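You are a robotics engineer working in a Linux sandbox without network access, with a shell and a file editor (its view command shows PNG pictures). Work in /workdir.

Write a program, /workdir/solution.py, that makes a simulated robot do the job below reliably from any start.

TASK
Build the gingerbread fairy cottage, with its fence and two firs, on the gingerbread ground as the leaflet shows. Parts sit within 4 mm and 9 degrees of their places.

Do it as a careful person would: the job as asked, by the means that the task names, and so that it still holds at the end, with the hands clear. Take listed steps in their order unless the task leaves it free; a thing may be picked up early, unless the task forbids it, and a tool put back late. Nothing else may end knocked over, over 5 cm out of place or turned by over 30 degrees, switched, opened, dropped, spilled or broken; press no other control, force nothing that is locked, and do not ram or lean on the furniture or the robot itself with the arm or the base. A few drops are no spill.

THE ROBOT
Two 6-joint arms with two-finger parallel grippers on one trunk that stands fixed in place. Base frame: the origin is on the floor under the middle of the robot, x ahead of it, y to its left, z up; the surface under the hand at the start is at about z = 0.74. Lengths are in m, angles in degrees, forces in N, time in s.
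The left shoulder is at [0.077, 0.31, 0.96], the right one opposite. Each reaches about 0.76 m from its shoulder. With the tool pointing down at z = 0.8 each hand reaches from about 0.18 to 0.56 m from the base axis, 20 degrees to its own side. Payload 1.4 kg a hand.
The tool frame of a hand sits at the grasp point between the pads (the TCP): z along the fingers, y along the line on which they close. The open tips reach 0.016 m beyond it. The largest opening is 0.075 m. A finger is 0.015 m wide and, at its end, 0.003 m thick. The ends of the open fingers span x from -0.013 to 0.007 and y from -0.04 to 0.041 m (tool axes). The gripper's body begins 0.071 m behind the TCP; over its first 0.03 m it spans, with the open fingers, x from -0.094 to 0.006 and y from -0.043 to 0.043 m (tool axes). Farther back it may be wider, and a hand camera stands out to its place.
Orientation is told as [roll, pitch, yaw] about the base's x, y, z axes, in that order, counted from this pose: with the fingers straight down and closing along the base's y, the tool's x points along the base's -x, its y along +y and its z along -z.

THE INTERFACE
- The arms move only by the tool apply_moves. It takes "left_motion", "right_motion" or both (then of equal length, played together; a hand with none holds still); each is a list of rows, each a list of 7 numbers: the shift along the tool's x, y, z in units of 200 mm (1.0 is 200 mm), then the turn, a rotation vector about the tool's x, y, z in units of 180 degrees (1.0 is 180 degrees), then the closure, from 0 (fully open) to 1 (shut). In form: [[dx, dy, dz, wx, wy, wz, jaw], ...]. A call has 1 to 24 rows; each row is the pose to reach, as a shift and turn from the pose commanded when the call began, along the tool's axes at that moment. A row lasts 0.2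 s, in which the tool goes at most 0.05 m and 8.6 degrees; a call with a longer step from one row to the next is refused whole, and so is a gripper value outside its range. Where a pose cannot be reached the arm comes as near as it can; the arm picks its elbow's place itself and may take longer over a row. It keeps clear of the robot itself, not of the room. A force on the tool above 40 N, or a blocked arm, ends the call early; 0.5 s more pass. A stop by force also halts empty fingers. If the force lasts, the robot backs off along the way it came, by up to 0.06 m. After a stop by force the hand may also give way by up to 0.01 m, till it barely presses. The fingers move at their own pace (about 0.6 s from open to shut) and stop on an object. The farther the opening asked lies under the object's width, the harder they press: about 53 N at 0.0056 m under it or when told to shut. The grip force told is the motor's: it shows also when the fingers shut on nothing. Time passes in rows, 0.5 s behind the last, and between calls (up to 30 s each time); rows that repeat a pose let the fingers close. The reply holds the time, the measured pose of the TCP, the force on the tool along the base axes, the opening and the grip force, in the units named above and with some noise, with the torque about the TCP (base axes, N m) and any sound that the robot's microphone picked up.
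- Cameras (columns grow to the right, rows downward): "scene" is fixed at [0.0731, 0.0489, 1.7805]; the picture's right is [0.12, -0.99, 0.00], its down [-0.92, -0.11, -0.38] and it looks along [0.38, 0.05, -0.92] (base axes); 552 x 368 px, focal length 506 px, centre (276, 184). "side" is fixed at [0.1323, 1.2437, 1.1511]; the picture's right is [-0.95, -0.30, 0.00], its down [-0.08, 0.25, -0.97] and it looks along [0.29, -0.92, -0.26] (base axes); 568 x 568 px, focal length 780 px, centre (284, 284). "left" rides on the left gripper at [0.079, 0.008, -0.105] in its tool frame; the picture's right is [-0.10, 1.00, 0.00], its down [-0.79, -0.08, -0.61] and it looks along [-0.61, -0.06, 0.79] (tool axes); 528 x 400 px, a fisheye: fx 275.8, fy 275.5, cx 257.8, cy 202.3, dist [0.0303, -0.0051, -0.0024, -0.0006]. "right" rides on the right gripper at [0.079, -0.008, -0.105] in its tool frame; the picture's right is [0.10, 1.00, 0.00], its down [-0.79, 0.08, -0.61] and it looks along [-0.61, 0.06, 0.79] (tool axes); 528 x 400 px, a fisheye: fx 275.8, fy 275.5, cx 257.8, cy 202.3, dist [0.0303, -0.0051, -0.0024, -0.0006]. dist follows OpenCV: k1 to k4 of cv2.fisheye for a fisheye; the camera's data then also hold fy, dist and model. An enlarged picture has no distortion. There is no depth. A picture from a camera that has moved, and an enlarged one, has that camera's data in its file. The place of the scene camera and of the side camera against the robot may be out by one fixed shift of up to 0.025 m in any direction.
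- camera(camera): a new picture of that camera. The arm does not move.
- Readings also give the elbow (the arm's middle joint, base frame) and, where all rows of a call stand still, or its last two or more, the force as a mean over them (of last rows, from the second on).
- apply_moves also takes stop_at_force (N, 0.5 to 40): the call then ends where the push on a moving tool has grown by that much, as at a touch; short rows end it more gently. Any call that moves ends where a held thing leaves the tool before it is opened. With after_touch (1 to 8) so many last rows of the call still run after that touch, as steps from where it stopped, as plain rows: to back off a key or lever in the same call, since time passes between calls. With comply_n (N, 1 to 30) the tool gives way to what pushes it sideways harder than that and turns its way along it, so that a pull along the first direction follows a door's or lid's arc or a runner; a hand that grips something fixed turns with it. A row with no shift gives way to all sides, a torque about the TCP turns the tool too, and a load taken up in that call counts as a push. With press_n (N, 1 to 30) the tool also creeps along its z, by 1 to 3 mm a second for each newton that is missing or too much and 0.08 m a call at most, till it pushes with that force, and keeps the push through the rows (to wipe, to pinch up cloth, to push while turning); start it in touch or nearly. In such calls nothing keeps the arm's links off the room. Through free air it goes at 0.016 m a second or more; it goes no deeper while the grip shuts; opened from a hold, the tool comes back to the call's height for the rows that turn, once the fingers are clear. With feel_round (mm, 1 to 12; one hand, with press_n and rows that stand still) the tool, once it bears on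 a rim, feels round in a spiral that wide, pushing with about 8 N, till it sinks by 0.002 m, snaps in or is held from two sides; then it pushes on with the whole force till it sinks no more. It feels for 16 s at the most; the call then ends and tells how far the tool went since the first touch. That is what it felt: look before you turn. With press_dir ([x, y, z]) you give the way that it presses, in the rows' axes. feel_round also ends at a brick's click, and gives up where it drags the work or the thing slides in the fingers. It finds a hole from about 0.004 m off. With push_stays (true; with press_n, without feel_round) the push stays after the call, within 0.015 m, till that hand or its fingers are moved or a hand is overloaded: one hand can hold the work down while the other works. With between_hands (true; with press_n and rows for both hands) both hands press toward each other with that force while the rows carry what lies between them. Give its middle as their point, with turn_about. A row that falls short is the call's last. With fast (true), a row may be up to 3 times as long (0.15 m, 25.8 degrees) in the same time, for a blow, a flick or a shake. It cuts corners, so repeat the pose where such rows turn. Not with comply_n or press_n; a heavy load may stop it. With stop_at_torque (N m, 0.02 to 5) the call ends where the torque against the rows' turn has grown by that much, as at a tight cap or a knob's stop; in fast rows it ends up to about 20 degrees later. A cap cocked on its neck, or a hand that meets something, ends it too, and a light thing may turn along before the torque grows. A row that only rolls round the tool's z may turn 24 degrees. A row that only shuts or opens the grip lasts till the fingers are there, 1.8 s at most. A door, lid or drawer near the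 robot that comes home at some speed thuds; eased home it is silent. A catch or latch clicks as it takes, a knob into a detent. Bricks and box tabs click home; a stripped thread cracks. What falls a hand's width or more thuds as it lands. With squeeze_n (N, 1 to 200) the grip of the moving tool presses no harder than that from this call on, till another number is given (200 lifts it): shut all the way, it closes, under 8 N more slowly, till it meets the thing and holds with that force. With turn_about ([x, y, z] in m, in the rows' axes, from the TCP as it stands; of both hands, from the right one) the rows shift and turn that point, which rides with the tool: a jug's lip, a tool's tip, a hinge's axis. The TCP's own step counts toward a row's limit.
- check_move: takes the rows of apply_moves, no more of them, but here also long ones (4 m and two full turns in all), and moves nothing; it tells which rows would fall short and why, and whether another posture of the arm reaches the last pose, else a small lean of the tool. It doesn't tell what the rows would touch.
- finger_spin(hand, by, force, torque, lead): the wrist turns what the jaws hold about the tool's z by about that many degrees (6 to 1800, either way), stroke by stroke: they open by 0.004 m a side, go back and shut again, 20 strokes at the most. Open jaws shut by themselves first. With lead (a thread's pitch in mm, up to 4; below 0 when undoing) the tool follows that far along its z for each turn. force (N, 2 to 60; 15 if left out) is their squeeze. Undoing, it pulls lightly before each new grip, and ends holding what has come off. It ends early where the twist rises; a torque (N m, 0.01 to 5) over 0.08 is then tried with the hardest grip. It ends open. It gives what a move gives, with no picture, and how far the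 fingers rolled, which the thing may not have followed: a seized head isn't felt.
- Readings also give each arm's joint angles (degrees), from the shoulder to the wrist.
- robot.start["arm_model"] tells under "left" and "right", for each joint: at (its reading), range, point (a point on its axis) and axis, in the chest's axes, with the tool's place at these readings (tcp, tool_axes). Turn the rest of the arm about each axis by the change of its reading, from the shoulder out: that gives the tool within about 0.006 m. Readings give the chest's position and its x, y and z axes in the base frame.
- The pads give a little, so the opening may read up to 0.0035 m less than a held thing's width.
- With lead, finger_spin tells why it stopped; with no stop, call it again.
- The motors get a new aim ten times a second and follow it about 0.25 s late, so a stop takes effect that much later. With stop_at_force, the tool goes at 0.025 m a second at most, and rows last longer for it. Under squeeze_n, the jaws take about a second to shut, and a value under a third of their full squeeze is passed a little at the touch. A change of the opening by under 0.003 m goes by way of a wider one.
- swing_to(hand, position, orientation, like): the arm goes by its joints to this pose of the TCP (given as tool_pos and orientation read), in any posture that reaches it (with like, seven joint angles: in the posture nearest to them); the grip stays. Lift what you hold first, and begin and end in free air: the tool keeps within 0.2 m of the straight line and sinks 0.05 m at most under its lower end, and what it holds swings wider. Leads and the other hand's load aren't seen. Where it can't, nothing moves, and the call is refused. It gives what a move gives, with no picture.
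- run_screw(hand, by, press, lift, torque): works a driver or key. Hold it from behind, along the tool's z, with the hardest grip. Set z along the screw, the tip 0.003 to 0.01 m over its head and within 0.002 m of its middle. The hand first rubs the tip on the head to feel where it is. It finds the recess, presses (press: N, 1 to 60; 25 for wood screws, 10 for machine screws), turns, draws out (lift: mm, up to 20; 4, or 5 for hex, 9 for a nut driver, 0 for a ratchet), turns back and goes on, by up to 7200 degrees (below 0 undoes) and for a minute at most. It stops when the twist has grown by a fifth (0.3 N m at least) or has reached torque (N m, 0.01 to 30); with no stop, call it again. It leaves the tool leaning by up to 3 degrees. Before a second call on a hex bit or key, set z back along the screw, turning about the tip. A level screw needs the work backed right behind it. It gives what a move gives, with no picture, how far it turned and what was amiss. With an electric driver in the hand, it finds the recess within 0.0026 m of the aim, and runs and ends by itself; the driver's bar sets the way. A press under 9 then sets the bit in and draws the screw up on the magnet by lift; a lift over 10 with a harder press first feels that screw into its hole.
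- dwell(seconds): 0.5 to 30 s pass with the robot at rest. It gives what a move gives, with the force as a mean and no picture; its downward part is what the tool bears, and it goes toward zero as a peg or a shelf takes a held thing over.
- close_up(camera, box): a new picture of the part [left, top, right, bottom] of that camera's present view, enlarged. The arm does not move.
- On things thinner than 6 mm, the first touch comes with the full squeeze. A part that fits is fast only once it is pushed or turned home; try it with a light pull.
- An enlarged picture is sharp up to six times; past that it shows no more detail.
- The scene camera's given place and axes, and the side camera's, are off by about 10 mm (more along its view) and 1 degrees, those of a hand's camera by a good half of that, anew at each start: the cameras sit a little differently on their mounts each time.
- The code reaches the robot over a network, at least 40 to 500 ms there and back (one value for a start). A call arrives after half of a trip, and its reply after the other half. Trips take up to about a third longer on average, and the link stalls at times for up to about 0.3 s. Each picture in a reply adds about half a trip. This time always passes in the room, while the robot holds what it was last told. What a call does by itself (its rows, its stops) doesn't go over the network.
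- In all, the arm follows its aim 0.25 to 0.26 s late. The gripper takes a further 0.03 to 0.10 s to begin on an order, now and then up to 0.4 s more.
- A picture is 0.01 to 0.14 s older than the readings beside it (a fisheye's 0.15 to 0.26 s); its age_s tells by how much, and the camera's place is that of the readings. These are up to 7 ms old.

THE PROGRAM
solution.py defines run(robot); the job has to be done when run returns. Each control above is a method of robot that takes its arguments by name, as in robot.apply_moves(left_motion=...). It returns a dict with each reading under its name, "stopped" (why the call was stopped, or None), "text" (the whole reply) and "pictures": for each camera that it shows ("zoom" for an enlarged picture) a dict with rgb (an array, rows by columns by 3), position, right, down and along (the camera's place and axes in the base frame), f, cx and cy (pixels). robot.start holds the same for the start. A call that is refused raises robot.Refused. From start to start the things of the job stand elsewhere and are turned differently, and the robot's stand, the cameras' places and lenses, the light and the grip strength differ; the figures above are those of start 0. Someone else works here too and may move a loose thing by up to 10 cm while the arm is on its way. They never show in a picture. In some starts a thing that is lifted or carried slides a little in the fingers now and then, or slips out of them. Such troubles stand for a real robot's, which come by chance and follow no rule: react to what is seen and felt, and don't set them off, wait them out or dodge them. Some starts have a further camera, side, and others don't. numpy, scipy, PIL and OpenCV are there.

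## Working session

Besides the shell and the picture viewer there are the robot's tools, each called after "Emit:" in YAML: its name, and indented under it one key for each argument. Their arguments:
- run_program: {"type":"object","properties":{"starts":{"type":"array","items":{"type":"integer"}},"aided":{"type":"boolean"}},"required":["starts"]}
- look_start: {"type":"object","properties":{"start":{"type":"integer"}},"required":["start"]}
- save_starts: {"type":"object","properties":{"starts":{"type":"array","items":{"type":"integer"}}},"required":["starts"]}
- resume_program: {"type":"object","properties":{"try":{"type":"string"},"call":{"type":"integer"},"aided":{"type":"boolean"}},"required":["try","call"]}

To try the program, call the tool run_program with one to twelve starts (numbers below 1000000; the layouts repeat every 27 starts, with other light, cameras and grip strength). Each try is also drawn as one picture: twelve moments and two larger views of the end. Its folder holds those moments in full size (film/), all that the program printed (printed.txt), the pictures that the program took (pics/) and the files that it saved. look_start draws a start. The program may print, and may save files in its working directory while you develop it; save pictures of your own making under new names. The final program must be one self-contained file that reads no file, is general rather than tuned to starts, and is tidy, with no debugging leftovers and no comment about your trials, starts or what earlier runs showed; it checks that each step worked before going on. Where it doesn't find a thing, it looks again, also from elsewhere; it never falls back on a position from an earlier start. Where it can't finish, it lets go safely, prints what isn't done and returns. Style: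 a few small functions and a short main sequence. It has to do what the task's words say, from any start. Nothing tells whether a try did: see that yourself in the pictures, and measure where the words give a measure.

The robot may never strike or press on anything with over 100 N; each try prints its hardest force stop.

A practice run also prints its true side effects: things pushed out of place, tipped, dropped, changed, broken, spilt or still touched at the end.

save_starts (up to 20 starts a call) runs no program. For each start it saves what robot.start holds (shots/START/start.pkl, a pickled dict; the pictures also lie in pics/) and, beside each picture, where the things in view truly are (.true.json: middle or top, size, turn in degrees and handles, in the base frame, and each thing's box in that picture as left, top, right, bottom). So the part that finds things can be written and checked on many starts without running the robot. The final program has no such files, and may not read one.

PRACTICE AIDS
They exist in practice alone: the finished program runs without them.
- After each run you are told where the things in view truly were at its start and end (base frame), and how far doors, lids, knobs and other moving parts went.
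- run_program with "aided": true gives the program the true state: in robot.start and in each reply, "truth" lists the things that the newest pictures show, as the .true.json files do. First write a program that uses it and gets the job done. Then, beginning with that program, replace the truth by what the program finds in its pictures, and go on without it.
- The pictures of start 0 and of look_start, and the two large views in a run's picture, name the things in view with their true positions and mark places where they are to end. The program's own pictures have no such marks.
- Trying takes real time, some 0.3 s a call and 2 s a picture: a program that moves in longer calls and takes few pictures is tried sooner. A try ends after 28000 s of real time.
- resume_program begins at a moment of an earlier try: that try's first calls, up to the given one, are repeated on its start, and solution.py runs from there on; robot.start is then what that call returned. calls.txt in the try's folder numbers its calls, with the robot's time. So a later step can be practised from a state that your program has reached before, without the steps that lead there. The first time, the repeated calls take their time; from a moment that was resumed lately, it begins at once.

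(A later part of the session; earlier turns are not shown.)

```bash
cd /workdir && cat src/50_room.py src/60_look.py src/65_find.py
```

```text
# ---------------------------------------------------------------- moving among the things

REST = np.array([-35, -10, 85, 80, 90, -30.0])


class Part:
    """A thing with its pose T, which is None while it is not found, and the place and entry that it is given."""

    def __init__(self, shape, T=None):
        self.shape, self.T, self.squash = shape, T, FIRM
        self.place, self.entry, self.built = None, 0, False

    @property
    def centre(self):
        return put(self.T, self.shape.middle[None])[0]

    @property
    def on_table(self):
        return put(self.T, self.shape.cloud)[:, 2].min() < TABLE + 4


def keeps_off(shape, poses, obstacles):
    """How far a shape keeps from the obstacles in each of its poses, up to 40 mm."""
    middles = put(poses, shape.middle[None])[:, 0]
    reach = shape.radius + 40 + obstacles[:, 3]
    close = box_distance(obstacles[:, :3], middles.min(0), middles.max(0)) < reach
    obstacles, reach = obstacles[close], reach[close]
    which, point = np.nonzero(norm(obstacles[:, :3] - middles[:, None]) < reach)
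    local = np.einsum("ni,nij->nj", obstacles[point, :3] - poses[which, :3, 3], poses[which, :3, :3])
    least = np.full(len(poses), 40.0)
    np.minimum.at(least, which, shape.distance(local) - obstacles[point, 3])
    return least


class Room:
    """The two arms and what is known to stand about."""

    def __init__(self, robot):
        self.arms = Arm(robot, "left"), Arm(robot, "right")
        self.ground, self.parts = Part(GROUND), [Part(shape) for step in LEAFLET for shape, _, _ in step]
        self.leaflet = self.racks = self.boards = np.zeros((0, 3))  # points on them
        self.table = None  # the corners of the part of it that is known
        self.handled = False  # from then on parts may be dented, or lie as they fell

    @property
    def floor(self):
        """Nothing unknown stands higher than this."""
        lost = [part.shape for part in self.parts if part.T is None and part.shape not in (ROOF, ROLL)]
        return max([LAWN + 7] + [RACK + shape.cloud[:, 1].max() for shape in lost])

    def fence_off_leaflet(self):
        """Notes the nearest place where the leaflet can stand, leaning back behind the ground and the parts."""
        y, up = grid(self.ground.T[1, 3] + np.arange(-250, 451, 20), np.arange(0, 270, 20)).T
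        foot = put(self.ground.T, grid((-160, 160), (-110, 110), (0,)))[:, 0].max() + 10 + 0 * y
        for part in self.known():
            foot = np.maximum(foot, (np.abs(y - part.centre[1]) < 150) * (put(part.T, part.shape.cloud)[:, 0].max() + 40))
        self.leaflet = np.c_[foot + 0.45 * up, y, TABLE + up]

    def other(self, arm):
        return self.arms[arm is self.arms[0]]

    def free_arm(self, y):
        """The arm for that side of the table, or the other if it holds something."""
        arm = self.arms[int(y < 40)]
        return self.other(arm) if arm.load else arm

    def holder(self, part):
        return next((arm for arm in self.arms if arm.load is part), None)

    def known(self, but=()):
        return [part for part in self.parts if part.T is not None and part not in but]

    def blockers(self, but=()):
        return [(part.shape, part.T) for part in (self.ground, *self.parts) if part.T is not None and part not in but]

    def found(self, part, T):
        """Notes a part's pose. What is built moves with the ground."""
        if part is self.ground and part.T is not None:
            for other in self.known():
                other.T = T @ inv(part.T) @ other.T if other.built else other.T
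        if part.shape is ROLL and not self.holder(part):
            T = T @ spin(Z, np.degrees(np.arctan2(-T[2, 0], T[2, 1])))
        part.T = T
        if self.holder(part):
            self.holder(part).grasp = inv(T) @ self.holder(part).T

    def things(self, but=()):
        """Points on the things to keep off, each with a radius."""
        return lifted(np.concatenate([self.leaflet] + [put(part.T, part.shape.cloud) for part in self.known(but)]), 0)

    def limbs(self, arm):
        """The same for an arm, as it stands and where it is bound."""
        poses = np.r_[[arm.T], arm.bound]
        return np.r_[lifted(put(poses, arm.hand.cloud).reshape(-1, 3), 0), lifted(arm.balls(arm.solve(poses)).reshape(-1, 3), 50)]

    def obstacles(self, arm):
        return np.r_[self.things(but=[arm.load]), self.limbs(self.other(arm))]

    def clearance(self, arm, q, obstacles, at_work=None):
        """How far the arm and its load keep from the obstacles, the table and the trunk, at each of the joint angles.

        Given a hand at_work, it is told for that hand without a load, and the fingertips may go low.
        """
        T, balls, gripper = arm.tool(q), arm.balls(q), at_work or arm.hand
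        least, outer = keeps_off(gripper, T, obstacles), [gripper.corners] + ([] if at_work else [gripper.tips])
        if arm.load and not at_work:
            outer.append(put(inv(arm.grasp), thin(arm.load.shape.cloud, 80)))
            least = np.minimum(least, keeps_off(arm.load.shape, T @ inv(arm.grasp), obstacles))
        x, y, z = np.moveaxis(put(T, np.concatenate(outer)), -1, 0)
        trunk = np.minimum(np.maximum(x - 150, z - 920), np.hypot(x - 70, np.abs(y) - 300) - 60)
        least = np.minimum(least, np.minimum(z - self.floor, np.minimum(trunk, x - 70)).min(-1))
        least = np.minimum(least, balls[..., 2].min(-1) - 45 - self.floor)
        high = obstacles[obstacles[:, 2] > 830]
        high = np.r_[high[high[:, 3] > 0], thin(high, 150)]
        return np.minimum(least, (norm(balls[:, :, None] - high[:, :3]) - high[:, 3]).min((1, 2), initial=999) - 50)

    def route(self, arm, goal, margin=18):
        """Joint angles that lead clear of everything to the goal, by way of further postures if need be."""
        start, obstacles = arm.aim, self.obstacles(arm)
        ends = self.clearance(arm, np.array([start, goal]), obstacles)

        def leg(a, b):
            return np.linspace(a, b, int(np.abs(b - a).max() / 2) + 2)

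        def clear(path):
            away = np.array([norm(path - start), norm(path - goal)])
            needed = np.minimum(margin, (ends[:, None] - 2 + away / 2).min(0))
            return all((self.clearance(arm, path[k::4], obstacles) >= needed[k::4]).all() for k in (2, 0, 1, 3) if k < len(path))

        if clear(leg(start, goal)):
            return leg(start, goal)
        for size in 0.5, 1, 2:
            share = RANDOM.uniform(-0.1, 1.1, (120, 1)).clip(0, 1)
            ways = start + share * (goal - start) + size * RANDOM.normal((0, -14, -3, 6, 0, 0), (8, 10, 12, 10, 10, 10), (120, 6))
            ways = ways[(ease(ways) > 3) & (self.clearance(arm, ways, obstacles) > margin + 8)]
            ways = ways[np.argsort(norm(ways - start) + norm(ways - goal))]
            outs = [way for way in ways[np.argsort(norm(ways - start))][:20] if clear(leg(start, way))]
            ins = [way for way in ways[np.argsort(norm(ways - goal))][:20] if clear(leg(way, goal))]
            pairs = [(a, a) for a in outs] + [(b, b) for b in ins] + [(a, b) for a in outs for b in ins]
            pairs.sort(key=lambda p: norm(p[0] - start) + norm(p[1] - p[0]) + norm(goal - p[1]))
            for a, b in pairs[:60]:
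                path = np.r_[leg(start, a), leg(a, b), leg(b, goal)]
                if clear(path):
                    return path
        return None

    def travel(self, arm, goal, rest=0):
        path = self.route(arm, goal)
        other = self.other(arm)
        if path is None and not other.load:
            self.park(other)
            path = self.route(arm, goal)
        if path is None:
            raise Trouble(f"no free way for the {arm.name} arm")
        arm.follow(path, rest=rest)

    def park(self, arm):
        if norm(arm.aim - REST) > 1:
            path = self.route(arm, REST)
            if path is None:
                raise Trouble(f"no free way back for the {arm.name} arm")
            arm.follow(path)

    def stands(self, arm, target, near, far, count=5000):
        """Random postures from which the arm's camera sees the target clear of its fingers, and the camera's places."""
        heading, dip, roll, up, aside = RANDOM.uniform((0, 95, 0, -24, -22), (360, 180, 360, -12, 22), (count, 5)).T
        camera = (pose(target) @ spin(Z, heading) @ spin(Y, dip) @ pose(np.outer(-RANDOM.uniform(near, far, count), Z))
                  @ spin(Z, roll) @ spin(X, up) @ spin(Y, aside))
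        q = arm.solve(camera @ inv(arm.mount))
        fine = (ease(q) > 6) & (np.abs(q[:, 4] - 90) < 65)
        return q[fine], camera[fine, :3, 3]


# ---------------------------------------------------------------- looking

def snap(room, arm, target, radius):
    picture = arm.photo(target, radius)
    return View(picture, arm.T @ arm.mount, target, [(hand(round(each.width)), each.T) for each in room.arms], DENTED if room.handled else COLOURS)


def rows_between(q, others):
    """Roughly how many rows the way between postures takes."""
    return np.abs((others - q) / (5, 5, 6, 8, 8, 8)).max(-1)


def free_stands(room, arm, target, near, far, count=120):
    """Postures that see the target and are clear of everything, the nearest first, with the camera's places."""
    for farther in 1, 1.4, 2:
        q, eyes = room.stands(arm, target, near, far * farther)
        order = np.argsort(rows_between(arm.q, q) + RANDOM.exponential(12, len(q)))[:round(count * farther ** 2)]
        order = order[room.clearance(arm, q[order], room.obstacles(arm)) > 25] if len(q) else order
        if len(order):
            return q[order], eyes[order]
    raise Trouble(f"the {arm.name} camera finds no place to look from")


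def overlook(room, arm, target, radius, heading):
    """A picture of a patch of the table, steeply from above and as nearly as can be along the heading."""
    q, eyes = free_stands(room, arm, target, 1.5 * radius, 2.3 * radius, 300)
    astray = np.degrees(np.arccos(unit(eyes - target) @ (spin(Z, heading) @ spin(Y, -35))[:3, 2]))
    room.travel(arm, q[np.argmax(norm(eyes - target) / radius * 20 - astray - rows_between(arm.q, q) / 3)], rest=1)
    return snap(room, arm, target, radius)


def vantage(room, arm, parts, target, radius, eyes_before=()):
    """Moves the camera to where it tells most about the parts, beyond what earlier pictures tell."""
    q, eyes = free_stands(room, arm, target, max(170, 2.2 * radius), max(330, 3.5 * radius), 200)
    other = room.other(arm)
    blockers = room.blockers(but=parts) + [(part.shape, part.T) for part in parts] + [(other.hand, other.T)]
    before = [0.3 * np.eye(6) + sum(insight(part.shape, part.T, eye, blockers) for eye in eyes_before) for part in parts]
    merit = [sum(np.linalg.slogdet(old + insight(part.shape, part.T, eye, blockers))[1] for part, old in zip(parts, before))
             for eye in thin(eyes, 45)]
    q = thin(q, 45)
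    room.travel(arm, q[np.argmax(merit - 0.04 * rows_between(arm.q, q))], rest=1)


def calibrate(room, sightings):
    """Finds the ground's pose, and each arm's joint offsets, camera mount and base, that explain the sightings."""
    first = room.ground.T
    usual = np.r_[0, 0.6, np.zeros(14), -0.55, 0]
    leeway = np.r_[0.7, 0.5, 0.6, 4, 3, 3.5, 5, 5, 9, 0.5, 0.5, 0.5, 20, 10, 5, 0.5, 0.4, 0.1]

    def errors(numbers):
        T = room.ground.T = first @ nudge(numbers[36:])
        rows = [numbers[:36], [(T[2, 3] - LAWN) / 0.5], T[:2, 2] / 0.002]
        for arm, own in zip(room.arms, usual + leeway * numbers[:36].reshape(2, 18)):
            foot = shift(60, 300 * arm.side, 960)
            arm.offset, arm.mount, arm.base = own[:6], arm.told_mount @ nudge(own[6:12]), foot @ nudge(own[12:]) @ inv(foot)
            rows.append((arm.tool(REST) - arm.told(REST))[:3, 3] / 6)
            if sightings[arm]:
                q, seen = map(np.array, zip(*sightings[arm]))
                rows.append((gap(T, arm.tool(q) @ arm.mount @ seen) / np.repeat([0.7, 0.15], 3)).ravel())
        return np.concatenate(rows)

    errors(least_squares(errors, np.zeros(42), loss="soft_l1", f_scale=2).x)


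def glimpse(robot):
    """Roughly where the fixed camera sees the ground; failing that, the middle of the table."""
    middle, picture = np.array([460, 50, LAWN]), robot.camera(camera="scene")["pictures"]["scene"]
    view = View(picture, camera_pose(picture), middle)
    T, rating, _ = best_pose(GROUND, guesses(view, GROUND, rests(GROUND)), [view])
    return np.r_[T[:2, 3], LAWN] if rating > 0.6 else middle


def sight_ground(room, view, rough):
    """The ground's pose in the camera's frame, or None. rough is how unsure it is, from 0 to 1, or None for anywhere."""
    if room.ground.T is None or rough is None:
        poses = guesses(view, GROUND, rests(GROUND))
    else:
        poses = room.ground.T @ nudge(RANDOM.normal(size=(8000, 6)) * (30, 30, 10, 2, 2, 3) * rough)
    for T in seek(GROUND, poses, np.array([6, 6, 10, 2, 2, 3]), [view])[0][:3] if len(poses) else ():
        (T,), agreement = fit([(GROUND, T, (30, 30, 30, 6, 6, 6), FIRM)], [view], reaches=(8, 6, 4, 3, 2, 1.5, 1, 1))
        if agreement.min() > 0.4:
            return inv(view.T) @ T
    return None


def learn_arms(room, lead):
    """Finds the ground, and from how it looks in several postures learns where the hands and cameras truly are."""
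    sightings = {arm: [] for arm in room.arms}
    for arm in room.arms:
        for look in range(20):
            target = lead + RANDOM.normal(size=3) * (12, 12, 0) * look if room.ground.T is None else room.ground.T[:3, 3]
            rough = 0.4 if sightings[arm] else 1
            q, _ = free_stands(room, arm, target, 280, 420, 300)
            novelty = np.min([norm((q - old) * (1, 1, 1, 1, 1, 0.6)) for old, _ in sightings[arm] + [(arm.q, 0)]], 0)
            room.travel(arm, q[np.argmax(novelty * bool(look) - rows_between(arm.q, q))], rest=1)
            view = snap(room, arm, target, 160 + 50 * rough)
            seen = sight_ground(room, view, rough)
            if seen is not None:
                sightings[arm].append((arm.q, seen))
                room.ground.T = view.T @ seen if room.ground.T is None else room.ground.T
                calibrate(room, sightings)
                room.fence_off_leaflet()
            if len(sightings[arm]) == 6:
                break
        else:
            raise Trouble("the ground is not to be found")
        room.park(arm)


# ---------------------------------------------------------------- finding and measuring the parts

PATCHES = [(560, 400), (330, 500), (330, 250), (540, -230), (330, -130), (560, -30), (560, 170), (330, -380), (560, -450)]


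def masked(room, views, but=()):
    for view in views:
        view.blockers = view.hands + room.blockers(but)
    return views


def rests(shape, fallen=False):
    """The ways in which a loose thing rests: lying on the table, a board or the lawn, standing in a rack, or as it fell."""
    if shape is GROUND:
        return np.array([shift(z=LAWN)])
    if shape is ROLL:
        poses = [shift(z=z + 6.5) @ UPRIGHT for z in (TABLE, TABLE + 8, LAWN)]
    else:
        poses = [shift(z=z + 3.5) for z in (TABLE, TABLE + 8, LAWN)] + [shift(z=RACKED) @ UPRIGHT] * (0 if shape is ROOF else 4)
    if not fallen:
        return np.array(poses)
    tilted = spin(X, RANDOM.uniform(0, 70, 700) + 90 * (shape is ROLL)) @ spin(Z, RANDOM.uniform(0, 360, 700))
    tilted[:, 2, 3] = RANDOM.choice((TABLE, RACK), 700) - put(tilted, shape.cloud)[..., 2].min(1)
    return np.r_[poses * 70, tilted]


def best_pose(shape, poses, views):
    """The best pose bred from the given ones, with its rating and its agreement."""
    if not len(poses):
        return None, 0, 0
    poses, ratings = seek(shape, poses, np.full(6, 3.0), views)
    (T,), agreement = fit([(shape, poses[0], [4] * 6, FIRM)], views, reaches=(4, 3, 2, 1.5, 1))
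    return T, ratings[0], agreement.mean()


def overlaps(room, shape, T):
    """Whether a pose fills the same space as a part that is known."""
    return any(np.mean(part.shape.distance(put(inv(part.T) @ T, shape.cloud)) < 1) > 0.15 for part in room.known())


def identify(room, arm, wanted, lead, overview):
    """Looks closer at a lead, and notes which of the wanted parts it is. Tells if it is any."""
    rivals = {part.shape: part for part in wanted if part.T is None and part.shape.colour == lead.shape.colour}
    views, radius = [overview], lead.shape.radius + 35
    for least in 0.45, 0.42, 0.38:
        vantage(room, arm, [lead], lead.centre, radius, [view.T[:3, 3] for view in views[-1:]])
        views, results = masked(room, [views[-1], snap(room, arm, lead.centre, radius)]), []
        for shape, part in rivals.items():
            poses = guesses(views[-1], shape, rests(shape, room.handled))
            poses = np.r_[poses[norm(put(poses, shape.middle[None])[:, 0] - lead.centre) < 50], [lead.T] * 20]
            T, rating, agreement = best_pose(shape, poses, views)
            results.append((rating * (not overlaps(room, shape, T)), agreement, part, T))
        rating, agreement, part, T = max(results, key=lambda result: result[0] * result[1])
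        if rating * agreement > least and agreement > 0.4:
            room.found(part, T)
            return True
        if rating < 0.7:
            break
        lead = Part(part.shape, T)
    return False


def follow_leads(room, arm, wanted, overview, least):
    """Looks closer at whatever in the overview resembles a wanted part with at least that rating and agreement."""
    for shape in dict.fromkeys(part.shape for part in wanted):
        mistaken = []
        while any(part.T is None and part.shape is shape for part in wanted) and len(mistaken) < 3:
            overview.blockers = overview.hands + room.blockers() + mistaken
            T, *merits = best_pose(shape, guesses(overview, shape, rests(shape, room.handled)), [overview])
            if np.any(np.less(merits, least)):
                break
            if not identify(room, arm, wanted, Part(shape, T), overview):
                mistaken.append((shape, T))


def search(room, wanted, patches):
    """Looks over the patches of the table, each time round from another side and less choosily, until all are found."""
    for heading, least in (0, (0.8, 0.3)), (60, (0.7, 0.15)), (-60, (0.6, 0)):
        for x, y in patches:
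            arm = room.free_arm(y)
            with contextlib.suppress(Trouble):
                follow_leads(room, arm, wanted, overlook(room, arm, np.array([x, y, LAWN]), 200, heading), least)
            if all(part.T is not None for part in wanted):
                return
    raise Trouble("not to be found: " + ", ".join(part.shape.name for part in wanted if part.T is None))


def level(T):
    """The pose of the ground, made to lie flat on the table."""
    return shift(T[0, 3], T[1, 3], LAWN) @ spin(Z, np.degrees(np.arctan2(T[1, 0], T[0, 0])))


def measure(room, parts, views):
    """Fits the parts, with the ground last, to the views as the last camera sees them, seeking if need be. Tells if all agree."""
    poses, views = [level(part.T) if part is room.ground else part.T for part in parts], masked(room, views, but=parts)
    doubts = [(6, 6, 2, 0.12, 0.12, 3) if part is room.ground else (6, 6, 6, 4, 4, 4) for part in parts]
    for _ in range(2):
        fitted, agreement = fit([(part.shape, T, off, part.squash) for part, T, off in zip(parts, poses, doubts)], views)
        best = np.sort(agreement)[:, -2:]
        agreed = (best[:, -1] > 0.4) & (best[:, 0] > 0.2)
        if agreed.all():
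            for part, T in zip(parts[::-1], fitted[::-1]):
                room.found(part, T)
            return True
        for k in np.nonzero(~agreed)[0]:
            spread = (25, 25, 2, 1, 1, 6) if parts[k] is room.ground else (9, 9, 9, 9, 9, 9)
            middle = pose(parts[k].shape.middle)
            about = parts[k].T @ middle @ nudge(RANDOM.normal(size=(20000, 6)) * spread) @ inv(middle)
            poses[k] = seek(parts[k].shape, about, np.full(6, 3.0), views)[0][0]
    return False


def examine(room, arm, parts, views, least=1, wanted=lambda: True):
    """Measures the parts in at least so many views; the arm adds pictures from new places until they show what is wanted."""
    while not (len(views) >= least and measure(room, parts, views) and wanted()):
        if len(views) == least + 2:
            return False
        target, radius = parts[0].centre, parts[0].shape.radius + 23 * len(parts)
        vantage(room, arm, parts, target, radius, [view.T[:3, 3] for view in views])
        views.insert(0, snap(room, arm, target, radius))
    return True


def locate_ground(room):
    """Measures the ground, and looks for it if it has been moved. Gives the views that show it."""
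    arm, views = room.free_arm(room.ground.T[1, 3]), []
    if examine(room, arm, [room.ground], views):
        return views
    for heading in 0, 60, -60, 30, -30:
        view = overlook(room, arm, room.ground.T[:3, 3], 240, heading)
        seen = sight_ground(room, view, None)
        if seen is not None:
            room.found(room.ground, view.T @ seen)
            return [view]
    raise Trouble("the ground is not to be found")


def search_again(room, part):
    """Searches for a part that is not where it was, and for the loose ones round it, which may have gone with it."""
    spot = part.centre[:2]
    last = {other: other.T for other in room.known() if other is part or
            not other.built and not room.holder(other) and norm(other.centre[:2] - spot) < 190}
    for other in last:
        other.T = None
    with contextlib.suppress(Trouble):
        search(room, list(last), sorted([tuple(spot)] + PATCHES, key=lambda patch: norm(patch - spot)))
    missing = [other for other in last if other.T is None]
    for other in missing:
        other.T = last[other]
    if part in missing:
        raise Trouble(f"the {part.shape.name} is not to be found")


def locate(room, part):
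    """Measures a part that no hand holds, with the ground if it stands on it. Gives the views that show it."""
    for again in False, True:
        if again:
            search_again(room, part)
        on_ground = norm(part.centre - put(room.ground.T @ part.place, part.shape.middle[None])[0]) < 35
        parts, views = [part] + [room.ground] * bool(on_ground), []
        if examine(room, room.free_arm(part.centre[1]), parts, views, least=len(parts)):
            return views
    raise Trouble(f"the {part.shape.name} cannot be made out")


def marble(room, spot):
    """Points on the marble boards round a spot of the table; they are bluer than the wood, and about as bright."""
    view = overlook(room, room.free_arm(spot[1]), spot, 200, 0)
    points = spot + grid(range(-70, 151, 8), range(-170, 171, 8), (0,))
    layers = sample(cv2.GaussianBlur(view.layers, (0, 0), 3), view.pixels(put(inv(view.T), points))[None])[0]
    shown = (layers[:, 2] > np.percentile(layers[:, 2], 70) - 0.2) & in_sight(view.T[:3, 3], points, view.hands + room.blockers())
    warmth = layers[shown, :2].sum(1)
    return points[shown][warmth < np.percentile(warmth, 70) - 0.24]


def points_on(parts):
    return np.concatenate([put(part.T, thin(part.shape.cloud, 60)) for part in parts] + [np.zeros((0, 3))])


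def survey(room):
    """Finds all the parts, and notes the racks, the boards and how far the table is sure to reach."""
    search(room, room.parts, PATCHES)
    room.fence_off_leaflet()
    everything = points_on([room.ground, *room.parts])[:, :2]
    room.table = everything.min(0), everything.max(0)
    room.racks = points_on(part for part in room.parts if part.shape not in (ROOF, ROLL))
    room.boards = points_on(part for part in room.parts if part.shape in (ROOF, ROLL) and not part.on_table)
    for side in 1, -1:
        with contextlib.suppress(Trouble):
            room.boards = np.r_[room.boards, marble(room, np.array([room.table[0][0] + 90, room.ground.T[1, 3] + 200 * side, TABLE + 8]))]
    room.handled = True
```

```bash
cd /workdir && cat lg; cat dev/log.py; ls runs | tail -20; wc runs/026*/log.txt runs/026*/*.txt 2>/dev/null | tail -40
```

```text
#!/bin/bash
# lg run [from-pattern]
sed -n "/${2:-STATE surveyed}/,\$p" /workdir/runs/$1/log.txt | sed 's/cpu *[0-9]* //; s/  */ /g; s/\[ /[/g; s/ \]/]/g; s/-0\. /0 /g; s/\. / /g' | cut -c1-${3:-150}
import sys
np.set_printoptions(precision=1, suppress=True, linewidth=200)
_log = open('log.txt', 'w'); _ms = open('meas.pkl', 'wb'); SPY = None; ROOM = None
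def L(*a): print(f'{SPY.n:4d} {SPY.t:6.0f} cpu{time.process_time():4.0f}', *a, file=_log, flush=True)
def wrap(owner, name, after):
    old = owner[name] if isinstance(owner, dict) else getattr(owner, name)
    def new(*a, **k):
        try: r = old(*a, **k)
        except Trouble as e: L(name, 'TROUBLE', e); raise
        after(r, *a, **k); return r
    owner.__setitem__(name, new) if isinstance(owner, dict) else setattr(owner, name, new)
G_ = globals()
def state(room):
    return dict(arms=[{k: getattr(a, k) for k in ('offset', 'base', 'mount', 'told_mount', 'aim', 'q', 'opening', 'width', 'grasp', 'lens')} for a in room.arms],
                loads=[room.parts.index(a.load) if a.load else None for a in room.arms], ground=room.ground.T, parts=[{k: v for k, v in vars(p).items() if k not in ('shape', 'th')} for p in room.parts], colours=room.handled, leaflet=room.leaflet, racks=room.racks, boards=room.boards, table=room.table)
def restore(room, s):
    for a, d, k in zip(room.arms, s['arms'], s['loads']): a.__dict__.update(d); a.load = None if k is None else room.parts[k]
    room.ground.T, room.leaflet = s['ground'], s['leaflet']
    room.handled = s['colours'] is True or isinstance(s['colours'], dict) and s['colours'] == DENTED
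    for p, e in zip(room.parts, s['parts']): vars(p).update(e)
    if 'table' in s: room.racks, room.boards, room.table = s['racks'], s['boards'], s['table']
    elif room.parts[0].T is not None:
        room.racks = points_on(Part(next(p.shape for p in room.parts if p.shape.name == n), T) for n, T in s['racks']); e = points_on([room.ground, *room.parts])[:, :2]; e = np.r_[e, room.racks[:, :2]]; room.table = e.min(0), e.max(0)
def keep(room, tag): L('STATE', tag); pickle.dump(state(room), open(f'state{SPY.n}.pkl', 'wb'))
def _snap(v, room, arm, *a): v.call = SPY.n; v.truth = SPY.truth
wrap(G_, 'snap', _snap)
_LASTFIT = [None]
wrap(G_, 'fit', lambda r, *a, **k: _LASTFIT.__setitem__(0, r))
_measure = measure
def measure(room, parts, views, **k):
    before = [p.T for p in parts]; ok = _measure(room, parts, views, **k); ag = _LASTFIT[0][1]
    L('measure', ok, [v.call for v in views], *[f'{p.shape.name} {np.array2string(a, precision=2)} moved {gap(b @ pose(p.shape.middle), p.T @ pose(p.shape.middle))}' for p, b, a in zip(parts, before, ag)])
    pickle.dump(dict(n=SPY.n, ok=ok, names=[p.shape.name for p in parts], before=before, squash=[p.squash for p in parts], after=[p.T for p in parts], views=[(v.call, v.T, v.range, [(getattr(s, 'name', None) or s.opening, T) for s, T in v.blockers]) for v in views]), _ms); _ms.flush()
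    return ok
wrap(G_, 'best_pose', lambda r, shape, poses, views: r[1] > 0.8 and r[2] > .25 and L(' pose', shape.name, [getattr(v, 'call', 0) for v in views], put(r[0], shape.middle[None])[0], f'{r[1]:.2f} {r[2]:.2f}'))
wrap(G_, 'identify', lambda r, room, arm, wanted, lead, views: L('identify', lead.shape.name, r, 'left', sum(p.T is None for p in wanted)))
def _plan(h, room, part, *a, **k):
    t = ''
    while isinstance(h, Hold): g = h.grip; t += f' {h.arm.name} w{g.width:.0f} tips {put(g.T, np.array([[0, 0, 16]]))[0]} z {np.array2string(g.T[:3, 2], precision=2)} cost {h.cost:.1f};'; h = h.then
    L('plan', part.shape.name, t)
wrap(G_, 'plan', _plan)
wrap(Arm, 'stroke', lambda r, arm, start, end, beyond, trim: L(f'  stroke passed {r[0]:.1f} sq {arm.width:.1f}/{arm.squeeze:.0f}', 'load' if arm.load else 'tool', gap(end @ inv(arm.grasp), arm.load.T) if arm.load else gap(end, arm.T), 'F', SPY.last[arm.name + '_contact_force']))
for _n in ('push_home', 'start_in', 'lay_on'):
    wrap(G_, _n, lambda r, arm, part, goal, *a, _n=_n: L('  ' + _n, r, gap(goal, part.T), 'F', SPY.last[arm.name + '_contact_force']))
def _seated(r, room, part):
    off = offset(room, part, part.shape.middle)
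    if norm(off[:3]) < 60: L('seated', part.shape.name, r, off)
wrap(G_, 'seated', _seated)
wrap(G_, 'straighten', lambda r, room, part, v: L('straightened', part.shape.name))
wrap(G_, 'best_pull', lambda r, room: L('pull', r, room.ground.T[:2, 3], round(np.degrees(np.arctan2(room.ground.T[1, 0], room.ground.T[0, 0])))))
wrap(G_, 'bring_near', lambda r, room: keep(room, 'drawn'))
wrap(G_, 'tow', lambda r, room, riders, ways, pull, v: L('towed', riders[0].shape.name, pull, riders[0].centre, [a.q - a.aim for a in room.arms]))
wrap(G_, 'let_go', lambda r, room, arm, g: L('  let_go', arm.name, round(arm.opening)))
for _n in ('approach', 'meeting', 'vantage', 'locate_ground', 'search_again', 'set_down'): wrap(G_, _n, lambda *a, **k: None)
def true_errors():
    things = [(t, *truth_pose(t)) for t in SPY.truth or ()]; G = [T for t, s, T in things if s is GROUND]; out = []
    for t, s, T in things if G else ():
        if s is None or s is GROUND: continue
        c = put(inv(G[0]), np.array([t['centre']]) * 1e3)[0]
        off = min((c - put(p, s.middle[None])[0] for step in LEAFLET for sh, p, _ in step if sh is s), key=norm)
        if norm(off) < 40: out.append(f"{s.name[:4]}{np.array2string(off, precision=0)}t{t['tilt']}")
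    return ' '.join(out)
wrap(G_, 'carry_in', lambda r, room, part, *a, **k: L('TRUE', true_errors()))
wrap(G_, 'build', lambda r, room, part, **k: keep(room, ('checked ' if k else 'built ') + part.shape.name))
wrap(Arm, 'clasp', lambda r, arm, w: L(f'  clasp {w:.0f} -> {arm.width:.1f}', SPY.last[arm.name + '_finger_force']))
wrap(G_, 'survey', lambda r, room: keep(room, 'surveyed'))
wrap(G_, 'learn_arms', lambda r, room, lead: (keep(room, 'learnt'), L([(a.offset, gap(a.told_mount, a.mount)) for a in room.arms])))
_init = Room.__init__
def _roominit(self, robot):
    global ROOM
    _init(self, robot); ROOM = self
Room.__init__ = _roominit
_run = run
def run(robot):
    global SPY
    SPY = Spy(robot)
    try: _run(SPY)
    except Enough: pass
    except Exception: traceback.print_exc(file=sys.stdout)
    L('end'); print(f'end t={SPY.t:.0f} calls={SPY.n} cpu={time.process_time():.0f} built={sum(p.built for p in ROOM.parts)}', true_errors())
class Enough(Exception): pass
MAXT = [9]; _print = print
def print(*a, **k):
    _print(*a, **k)
    if 'trying again' in str(a[0]):
        L('RETRY', *a); MAXT[0] -= 1
        if not MAXT[0]: raise Enough
023_start8
024_start2
024_start27
024_start28
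024_start34
024_start4
024_start8
025_start34
026_start10
026_start13
026_start2
026_start3
026_start34
026_start4
026_start6
026_start8
027_start13
027_start35
027_start38
027_start6
   389   7226  37912 runs/026_start10/log.txt
   170   2763  14571 runs/026_start13/log.txt
   445   8093  42112 runs/026_start2/log.txt
   546  10512  54915 runs/026_start3/log.txt
   234   4257  21958 runs/026_start34/log.txt
   257   4484  23524 runs/026_start4/log.txt
   345   6239  32425 runs/026_start6/log.txt
   453   8572  44414 runs/026_start8/log.txt
   696   2784  16111 runs/026_start10/calls.txt
   389   7226  37912 runs/026_start10/log.txt
    10     98    548 runs/026_start10/printed.txt
   297   1188   6666 runs/026_start13/calls.txt
   170   2763  14571 runs/026_start13/log.txt
    10     91    497 runs/026_start13/printed.txt
   726   2904  16836 runs/026_start2/calls.txt
   445   8093  42112 runs/026_start2/log.txt
    10    138    766 runs/026_start2/printed.txt
   925   3700  21597 runs/026_start3/calls.txt
   546  10512  54915 runs/026_start3/log.txt
     7    110    592 runs/026_start3/printed.txt
   341   1364   7669 runs/026_start34/calls.txt
   234   4257  21958 runs/026_start34/log.txt
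    10    126    643 runs/026_start34/printed.txt
   436   1744   9887 runs/026_start4/calls.txt
   257   4484  23524 runs/026_start4/log.txt
    10    114    600 runs/026_start4/printed.txt
   522   2088  11884 runs/026_start6/calls.txt
   345   6239  32425 runs/026_start6/log.txt
     1     47    287 runs/026_start6/printed.txt
   722   2888  16734 runs/026_start8/calls.txt
   453   8572  44414 runs/026_start8/log.txt
     8    128    710 runs/026_start8/printed.txt
 10409 123804 655689 total
```

```bash
cd /workdir && for s in 6 8 3 2 4 34 10 13; do echo "== $s"; cat runs/026_start$s/printed.txt | cut -c1-260; done
```

```text
== 6
end t=1091 calls=522 cpu=271 built=13 door[ 0. -0.  0.]t0 wind[0. 0. 0.]t0 door[-0. -1.  0.]t0 fenc[0. 0. 0.]t0 wall[ 0. -0.  0.]t0 fork[-0.  0.  0.]t0 poin[1. 0. 0.]t0 wall[1. 0. 0.]t0 fork[-0.  0.  0.]t0 poin[-0.  1.  0.]t0 roof[-2.  1.  1.]t45 roof[1. 0. 1.
== 8
the right arm refused: row 1 steps farther than a row can; nothing moved; trying again
the fingers missed the door; trying again
the right arm is at the end of its reach; trying again
the fingers missed the ridge roll; trying again
the ridge roll cannot be made out over its place; trying again
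the ridge roll cannot be made out over its place; trying again
the ridge roll cannot be made out over its place; trying again
end t=1782 calls=722 cpu=479 built=13 door[ 2. -1.  0.]t0 wind[1. 2. 0.]t3 door[ 0. -1.  0.]t0 fenc[ 0. -1.  0.]t0 wall[2. 1. 0.]t0 fork[0. 0. 0.]t0 poin[ 0. -0.  0.]t0 wall[-0. -0.  0.]t0 fork[-1.  1.  0.]t0 poin[-1.  0.  0.]t0 roof[-1.  2.  1.]t45 roof[3. 5.
== 3
the doorway gable does not go in; trying again
the left arm is at the end of its reach; trying again
something is in the way of the fingers at the window gable; trying again
the window gable does not go in; trying again
the left arm is at the end of its reach; trying again
the door does not go in; trying again
end t=2036 calls=925 cpu=444 built=13 door[1. 2. 0.]t1 wind[-1.  5.  0.]t6 door[1. 1. 0.]t0 fenc[0. 1. 0.]t0 wall[0. 2. 0.]t0 fork[1. 1. 0.]t0 poin[2. 2. 0.]t0 wall[-0.  2.  0.]t0 fork[ 1. -0.  0.]t0 poin[0. 0. 0.]t0 roof[ 1. -0.  1.]t45 roof[-1.  0.  1.]t45 r
== 2
something is in the way of the fingers at the ground; trying again
the doorway gable does not go in; trying again
the window gable slipped out of the left hand; trying again
no free way for the right arm; trying again
the ridge roll cannot be made out over its place; trying again
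no free way for the right arm; trying again
the fingers missed the pointed fir half; trying again
the pointed fir half slipped out of the right hand; trying again
no hand can bring the pointed fir half to its place; trying again
end t=1638 calls=726 cpu=470 built=11 door[-1. -1.  0.]t1 wind[-1.  0.  0.]t0 door[ 0. -1.  0.]t0 fenc[ 1. -0.  0.]t0 wall[-0. -1.  0.]t1 fork[0. 0. 0.]t0 wall[ 1. -1.  0.]t0 fork[-0. -0.  0.]t0 roof[1. 0. 1.]t45 roof[-1.  1.  1.]t45 ridg[-0. -2.  0.]t122
== 4
something is in the way of the fingers at the window gable; trying again
something is in the way of the fingers at the window gable; trying again
the window gable slipped out of the left hand; trying again
the left arm refused: row 1 steps farther than a row can; nothing moved; trying again
the window gable does not go in; trying again
no hand can get at the wall; trying again
no hand can get at the wall; trying again
no hand can get at the wall; trying again
no hand can get at the wall; trying again
end t=1040 calls=436 cpu=256 built=3 door[-0. -0.  0.]t0 wind[-1. -1.  0.]t0 wall[0. 0. 0.]t0
== 34
the left arm was stopped: left hand out of reach, approached as far as the arm can; trying again
the window gable does not go in; trying again
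no free way for the left arm; trying again
no hand can bring the door to its place; trying again
no hand can bring the door to its place; trying again
no hand can bring the door to its place; trying again
no hand can bring the door to its place; trying again
no hand can bring the door to its place; trying again
no hand can bring the door to its place; trying again
end t=788 calls=341 cpu=330 built=5 door[ 1. -1.  0.]t0 wind[ 1. -0.  0.]t0 fenc[-0.  0.  0.]t0 wall[ 2. -0.  0.]t0 wall[0. 1. 0.]t1
== 10
the window gable does not go in; trying again
the window gable does not go in; trying again
the hands find no place to meet; trying again
the window gable does not go in; trying again
the window gable does not go in; trying again
the hands find no place to meet; trying again
the fingers missed the fence; trying again
the fingers missed the roof; trying again
the fingers missed the roof; trying again
end t=1453 calls=696 cpu=370 built=6 door[-0.  3.  0.]t3 wind[-0.  3.  0.]t3 door[1. 0. 0.]t0 fenc[0. 1. 0.]t0 wall[1. 1. 0.]t0 wall[0. 0. 0.]t0
== 13
the fingers missed the ridge roll; trying again
the fingers missed the ridge roll; trying again
the fingers missed the ridge roll; trying again
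the window gable slipped out of the left hand; trying again
the window gable slipped out of the left hand; trying again
no free way back for the left arm; trying again
no free way for the left arm; trying again
no free way for the left arm; trying again
no free way for the left arm; trying again
end t=802 calls=297 cpu=267 built=1 door[-1.  0.  0.]t0
```

```bash
cd /workdir && ./lg 026_start6 | grep -v -e 'measure True' -e 'stroke' | cut -c1-170 | head -150
```

```text
 71 167 STATE surveyed
 71 167 pull [0 0 0.] [405.4 61.8] -165
 71 167 STATE drawn
 73 200 plan doorway gable left w73 tips [0 88.6 -3.4] z [0 -0.95 -0.31] cost 0.8;
 81 218 clasp 73 -> 69.2 4.9
 89 236 start_in True [2.4 5.7 1.2 1.3 -0.1 -1.8] F [0.5, -0.6, 0.1]
 90 238 push_home True [-0.1 0.2 -1.9 0.1 0 -0.3] F [2.7, -0.6, 2.4]
 92 238 seated doorway gable True [0.9 0.7 -1.4 -1.2 0 -0.]
 92 238 seated doorway gable True [0.9 0.7 -1.4 -1.2 0 -0.]
 96 244 let_go left 75
 98 244 seated doorway gable True [0.9 0.4 -0.3 0.1 -0.3 0.1]
 98 244 TRUE door[1 -1 0.]t0
 98 244 STATE built doorway gable
 100 248 plan window gable left w73 tips [0 90 4.8] z [0 -0.89 0.45] cost 1.1;
 108 266 clasp 73 -> 68.8 5.0
 116 283 start_in True [-1.1 6.7 -0.4 -2.3 -0.1 -2.4] F [-3.1, 1.8, -0.8]
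 117 285 push_home True [-0.1 0.2 0.8 -0.2 -0.1 0.1] F [2.2, -1.0, 2.8]
 119 285 seated window gable True [-1 0.8 1.1 0.4 0 0.2]
 119 285 seated window gable True [-1 0.8 1.1 0.4 0 0.2]
 123 291 let_go left 75
 125 291 seated window gable True [-1 0.6 0.4 0 -0.1 0.2]
 125 291 TRUE door[1 -1 0.]t0 wind[1 0 0.]t0
 125 291 STATE built window gable
 129 298 seated doorway gable True [1 0.8 -0.3 0.2 -0.3 -0.2]
 129 298 seated doorway gable True [1 0.8 -0.3 0.2 -0.3 -0.2]
 129 298 STATE checked doorway gable
 133 307 seated window gable True [-0.5 0.7 0 0 -0.5 0.1]
 133 307 seated window gable True [-0.5 0.7 0 0 -0.5 0.1]
 133 307 STATE checked window gable
 135 311 plan wall left w7 tips [-9.3 43.7 0.] z [-0.41 -0.91 0.] cost 7.9;
 142 326 clasp 7 -> 5.4 7.4
 149 341 start_in True [0.9 74.8 -0.2 0 0.1 0.2] F [1.0, -0.4, -0.1]
 155 354 push_home True [0.2 0.2 0.5 -0.1 0 -0.2] F [0.6, 0.0, 1.1]
 157 354 seated wall True [0.8 0.4 0.7 -1.2 0.9 -0.]
 157 354 seated wall True [0.8 0.4 0.7 -1.2 0.9 -0.]
 161 361 let_go left 19
 163 361 seated wall True [0.9 0.3 0.8 -1.6 1.2 0.3]
 163 361 TRUE door[1 -1 0.]t0 wind[1 -1 0.]t0 wall[0 0 0.]t0
 163 361 STATE built wall
 165 366 plan wall left w7 tips [-0.8 43.3 0.] z [0.28 -0.96 0.] cost 6.7;
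 172 383 clasp 7 -> 6.2 16.7
 179 398 start_in True [-2.2 73.7 0.5 -0.3 0.1 -0.5] F [2.3, -1.6, -1.0]
 185 411 push_home True [0.2 -0.4 0.3 0 0 0.2] F [-0.6, -0.3, 0.8]
 187 411 seated wall True [1 0.5 0.8 0.6 0.3 -0.1]
 187 411 seated wall True [1 0.5 0.8 0.6 0.3 -0.1]
 191 417 let_go left 19
 193 417 seated wall True [0.5 0.2 0.5 0.7 0.6 -0.3]
 193 417 TRUE door[1 0 0.]t0 wind[1 0 0.]t0 wall[0 0 0.]t0 wall[1 1 0.]t0
 193 417 STATE built wall
 195 423 plan fence right w7 tips [4.2 20.7 0.] z [0.53 -0.85 0.] cost 5.3;
 202 439 clasp 7 -> 6.4 6.4
 210 456 start_in True [0 10.5 0 0 0.1 -3.] F [0.3, -0.9, 0.4]
 211 458 push_home True [0.3 0.7 -0.1 0 -0.1 -0.2] F [0.3, -0.8, 1.5]
 213 458 seated fence True [0.1 1 -0.2 -0.6 0.1 0.2]
 213 458 seated fence True [0.1 1 -0.2 -0.6 0.1 0.2]
 217 464 let_go right 50
 219 464 seated fence True [0.2 0.8 0.9 0.4 -0.1 0.1]
 219 464 TRUE door[1 0 0.]t0 wind[1 0 0.]t0 fenc[0 0 0.]t0 wall[0 0 0.]t0 wall[1 1 0.]t0
 219 464 STATE built fence
 221 469 plan door left w7 tips [2.1 31.4 0.] z [0.64 -0.77 0.] cost 25.0; right w30 tips [0 14.3 -1.1] z [0 0.26 -0.97] cost 15.8; left w7 tips [-2.7
 221 469 plan door right w30 tips [0 30.1 -3.4] z [0 -0.95 -0.31] cost 0.7;
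 221 469 plan door left w7 tips [6.8 26.8 0.] z [-0.28 -0.96 0.] cost 8.9;
 221 469 plan door right w30 tips [0 31.5 -4.8] z [0 -0.89 -0.45] cost 1.1;
 221 469 plan door left w30 tips [0 29.3 -1.8] z [0 -0.99 -0.16] cost 22.7; right w30 tips [0 13.8 -0.3] z [0 0.5 0.87] cost 16.0; left w7 tips [7.8 3
 223 491 plan door right w30 tips [0 30.1 -3.4] z [0 -0.95 -0.31] cost 0.7;
 230 508 clasp 30 -> 28.5 8.2
 238 526 start_in True [0.8 8.3 0 -0.1 0 -3.8] F [0.3, 0.2, 0.4]
 239 529 push_home True [0.8 0.8 -0.2 0.1 -0.1 -0.2] F [-1.0, -0.9, 2.0]
 241 529 seated door True [0.6 0.8 -0.1 -1.2 0.3 -0.]
 241 529 seated door True [0.6 0.8 -0.1 -1.2 0.3 -0.]
 245 534 let_go right 50
 247 534 seated door True [0.3 0.4 0 0.2 0.1 0.6]
 247 534 TRUE door[1 0 0.]t0 wind[1 0 0.]t0 fenc[0 0 0.]t0 wall[0 0 0.]t0 wall[1 1 0.]t0
 247 534 STATE checked door
 247 534 TRUE door[1 0 0.]t0 wind[1 0 0.]t0 fenc[0 0 0.]t0 wall[0 0 0.]t0 wall[1 1 0.]t0
 251 542 plan door left w7 tips [-6.8 26.8 0.] z [0.28 -0.96 0.] cost 9.5;
 258 560 clasp 7 -> 4.6 6.4
 267 585 start_in True [-0.8 8.3 0.4 0 -0.2 3.6] F [-1.2, 0.5, 1.1]
 268 588 push_home True [0.5 0.5 -1 0.3 -0.3 0.3] F [-0.9, -0.4, 0.6]
 270 588 seated door True [0.1 0.9 -1.4 1.2 0.2 -0.1]
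 270 588 seated door True [0.1 0.9 -1.4 1.2 0.2 -0.1]
 274 594 let_go left 28
 276 594 seated door True [0.2 0.7 -1.4 0.5 0 -0.2]
 276 594 TRUE door[1 -1 0.]t0 wind[1 0 0.]t0 door[0 -1 0.]t0 fenc[0 0 0.]t0 wall[0 0 0.]t0 wall[1 1 0.]t0
 276 594 STATE built door
 278 597 plan roof left w18 tips [0.9 0 6.7] z [0.21 0 -0.98] cost 11.2; right w7 tips [26.1 -4 0.] z [-0.87 -0.5 0.] cost 6.5;
 285 618 clasp 18 -> 17.5 9.2
 297 648 clasp 7 -> 6.6 9.6
 301 653 let_go left 30
 309 677 lay_on True [0.8 0.4 0.2 -0.1 0.1 -0.1] F [-0.4, 0.0, 1.4]
 311 677 seated roof True [1 0.7 0.5 -0.1 0.2 0.]
 311 677 seated roof True [1 0.7 0.5 -0.1 0.2 0.]
 315 683 let_go right 50
 317 683 seated roof True [1 0.7 0.6 -0.2 0.3 0.2]
 317 683 TRUE door[0 0 0.]t0 wind[0 -1 0.]t0 door[0 -1 0.]t0 fenc[0 0 0.]t0 wall[0 0 0.]t0 wall[1 1 0.]t0 roof[-1 0 1.]t45
 317 683 STATE built roof
 321 692 seated roof True [1.8 -0.3 0.7 0.3 0.1 -0.4]
 321 692 seated roof True [1.8 -0.3 0.7 0.3 0.1 -0.4]
 321 692 STATE checked roof
 323 696 plan roof left w18 tips [0.9 0 6.7] z [0.21 0 -0.98] cost 0.8;
 330 715 clasp 18 -> 17.3 8.4
 337 731 lay_on True [-0.1 -0.3 0.5 0 0.1 0.] F [0.2, -0.8, 2.6]
 339 731 seated roof True [-0.8 0.2 0.4 -0.4 0 0.]
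 339 731 seated roof True [-0.8 0.2 0.4 -0.4 0 0.]
 343 737 let_go left 30
 345 737 seated roof True [-0.9 -1 0.2 -0.5 0 0.1]
 345 737 TRUE door[0 -1 0.]t1 wind[0 -1 0.]t0 door[0 -1 0.]t0 fenc[0 0 0.]t0 wall[0 0 0.]t0 wall[1 0 0.]t0 roof[-1 0 1.]t45 roof[2 -1 1.]t45
 345 737 STATE built roof
 349 750 seated roof True [-0.9 -0.5 0.8 -0.2 0.4 -0.]
 349 750 seated roof True [-0.9 -0.5 0.8 -0.2 0.4 -0.]
 349 750 STATE checked roof
 351 754 plan ridge roll left w13 tips [0 -1 0.6] z [0 -0.87 0.5] cost 3.4;
 358 773 clasp 13 -> 9.8 6.1
 366 792 lay_on True [-0.2 4 -0.7 0.1 0.2 -0.1] F [-0.6, 1.8, 2.4]
 368 792 seated ridge roll True [0.9 4.4 -1.6 -0.1 0.4 0.]
 368 792 seated ridge roll True [0.9 4.4 -1.6 -0.1 0.4 0.]
 372 797 let_go left 50
 374 797 seated ridge roll True [0 0.9 -1.9 -0.1 0.2 -0.]
 374 797 TRUE door[0 0 0.]t0 wind[0 0 0.]t1 door[0 -1 0.]t0 fenc[0 0 0.]t0 wall[0 0 0.]t0 wall[1 0 0.]t0 roof[-2 1 1.]t45 roof[1 0 1.]t45 ridg[0 -2 0.
 374 797 STATE built ridge roll
 376 800 plan forked fir half right w38 tips [0 62.1 3.4] z [0 -0.95 0.31] cost 0.9;
 383 817 clasp 38 -> 38.3 4.5
 391 834 start_in True [1 5.3 -0.7 0 0 -3.6] F [2.6, 2.5, 0.0]
 392 836 push_home True [0.1 1.1 -0.2 -0.1 0 -0.2] F [0.8, 0.8, 1.3]
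 394 836 seated forked fir half True [1.5 0.8 0.5 1.1 0.2 -0.3]
 394 836 seated forked fir half True [1.5 0.8 0.5 1.1 0.2 -0.3]
 398 842 let_go right 51
 400 842 seated forked fir half True [1.3 0.6 -0.5 -0.5 0.1 -0.1]
 400 842 TRUE door[0 0 0.]t0 wind[0 0 0.]t1 door[0 -1 0.]t0 fenc[0 0 0.]t0 wall[0 0 0.]t0 fork[2 1 0.]t0 wall[1 0 0.]t0 roof[-2 1 1.]t45 roof[1 0 1.]t
 400 842 STATE built forked fir half
 402 848 plan forked fir half right w38 tips [0 62.1 3.4] z [0 -0.95 0.31] cost 0.7;
 409 865 clasp 38 -> 37.7 7.4
 417 883 start_in True [1.4 7 -0.5 0.1 0 -3.4] F [1.9, 0.0, 0.7]
 418 886 push_home True [-2 0.8 -1.3 0.2 -0.1 -0.4] F [1.9, 1.8, 3.1]
 420 886 seated forked fir half True [-0.8 1 -0.3 -0.6 -0.3 -0.5]
 420 886 seated forked fir half True [-0.8 1 -0.3 -0.6 -0.3 -0.5]
 424 892 let_go right 51
 426 892 seated forked fir half True [-0.7 0.6 -0.5 -1.1 -0.2 -0.1]
 426 892 TRUE door[0 0 0.]t0 wind[0 0 0.]t1 door[0 -1 0.]t0 fenc[0 0 0.]t0 wall[0 0 0.]t0 fork[2 1 0.]t0 wall[1 0 0.]t0 fork[-1 1 0.]t0 roof[-2 1 1.]t
 426 892 STATE built forked fir half
 430 899 seated forked fir half True [1.1 0.7 -0.2 0.3 -0.2 0.4]
 430 899 seated forked fir half True [1.1 0.7 -0.2 0.3 -0.2 0.4]
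 430 899 STATE checked forked fir half
 432 902 plan pointed fir half right w38 tips [0 50.1 -3.4] z [0 -0.95 -0.31] cost 1.6;
 439 919 clasp 38 -> 37.8 7.9
 446 935 start_in True [0.2 68.4 0.3 0.1 -0.2 0.2] F [0.4, 0.2, 0.7]
 452 948 push_home True [-1.4 1.1 0.8 0.1 0.4 -0.4] F [-1.9, -4.4, 2.5]
 454 948 seated pointed fir half True [-0.6 0.6 0 -0.2 0.3 -0.2]
 454 948 seated pointed fir half True [-0.6 0.6 0 -0.2 0.3 -0.2]
 458 954 let_go right 51
```

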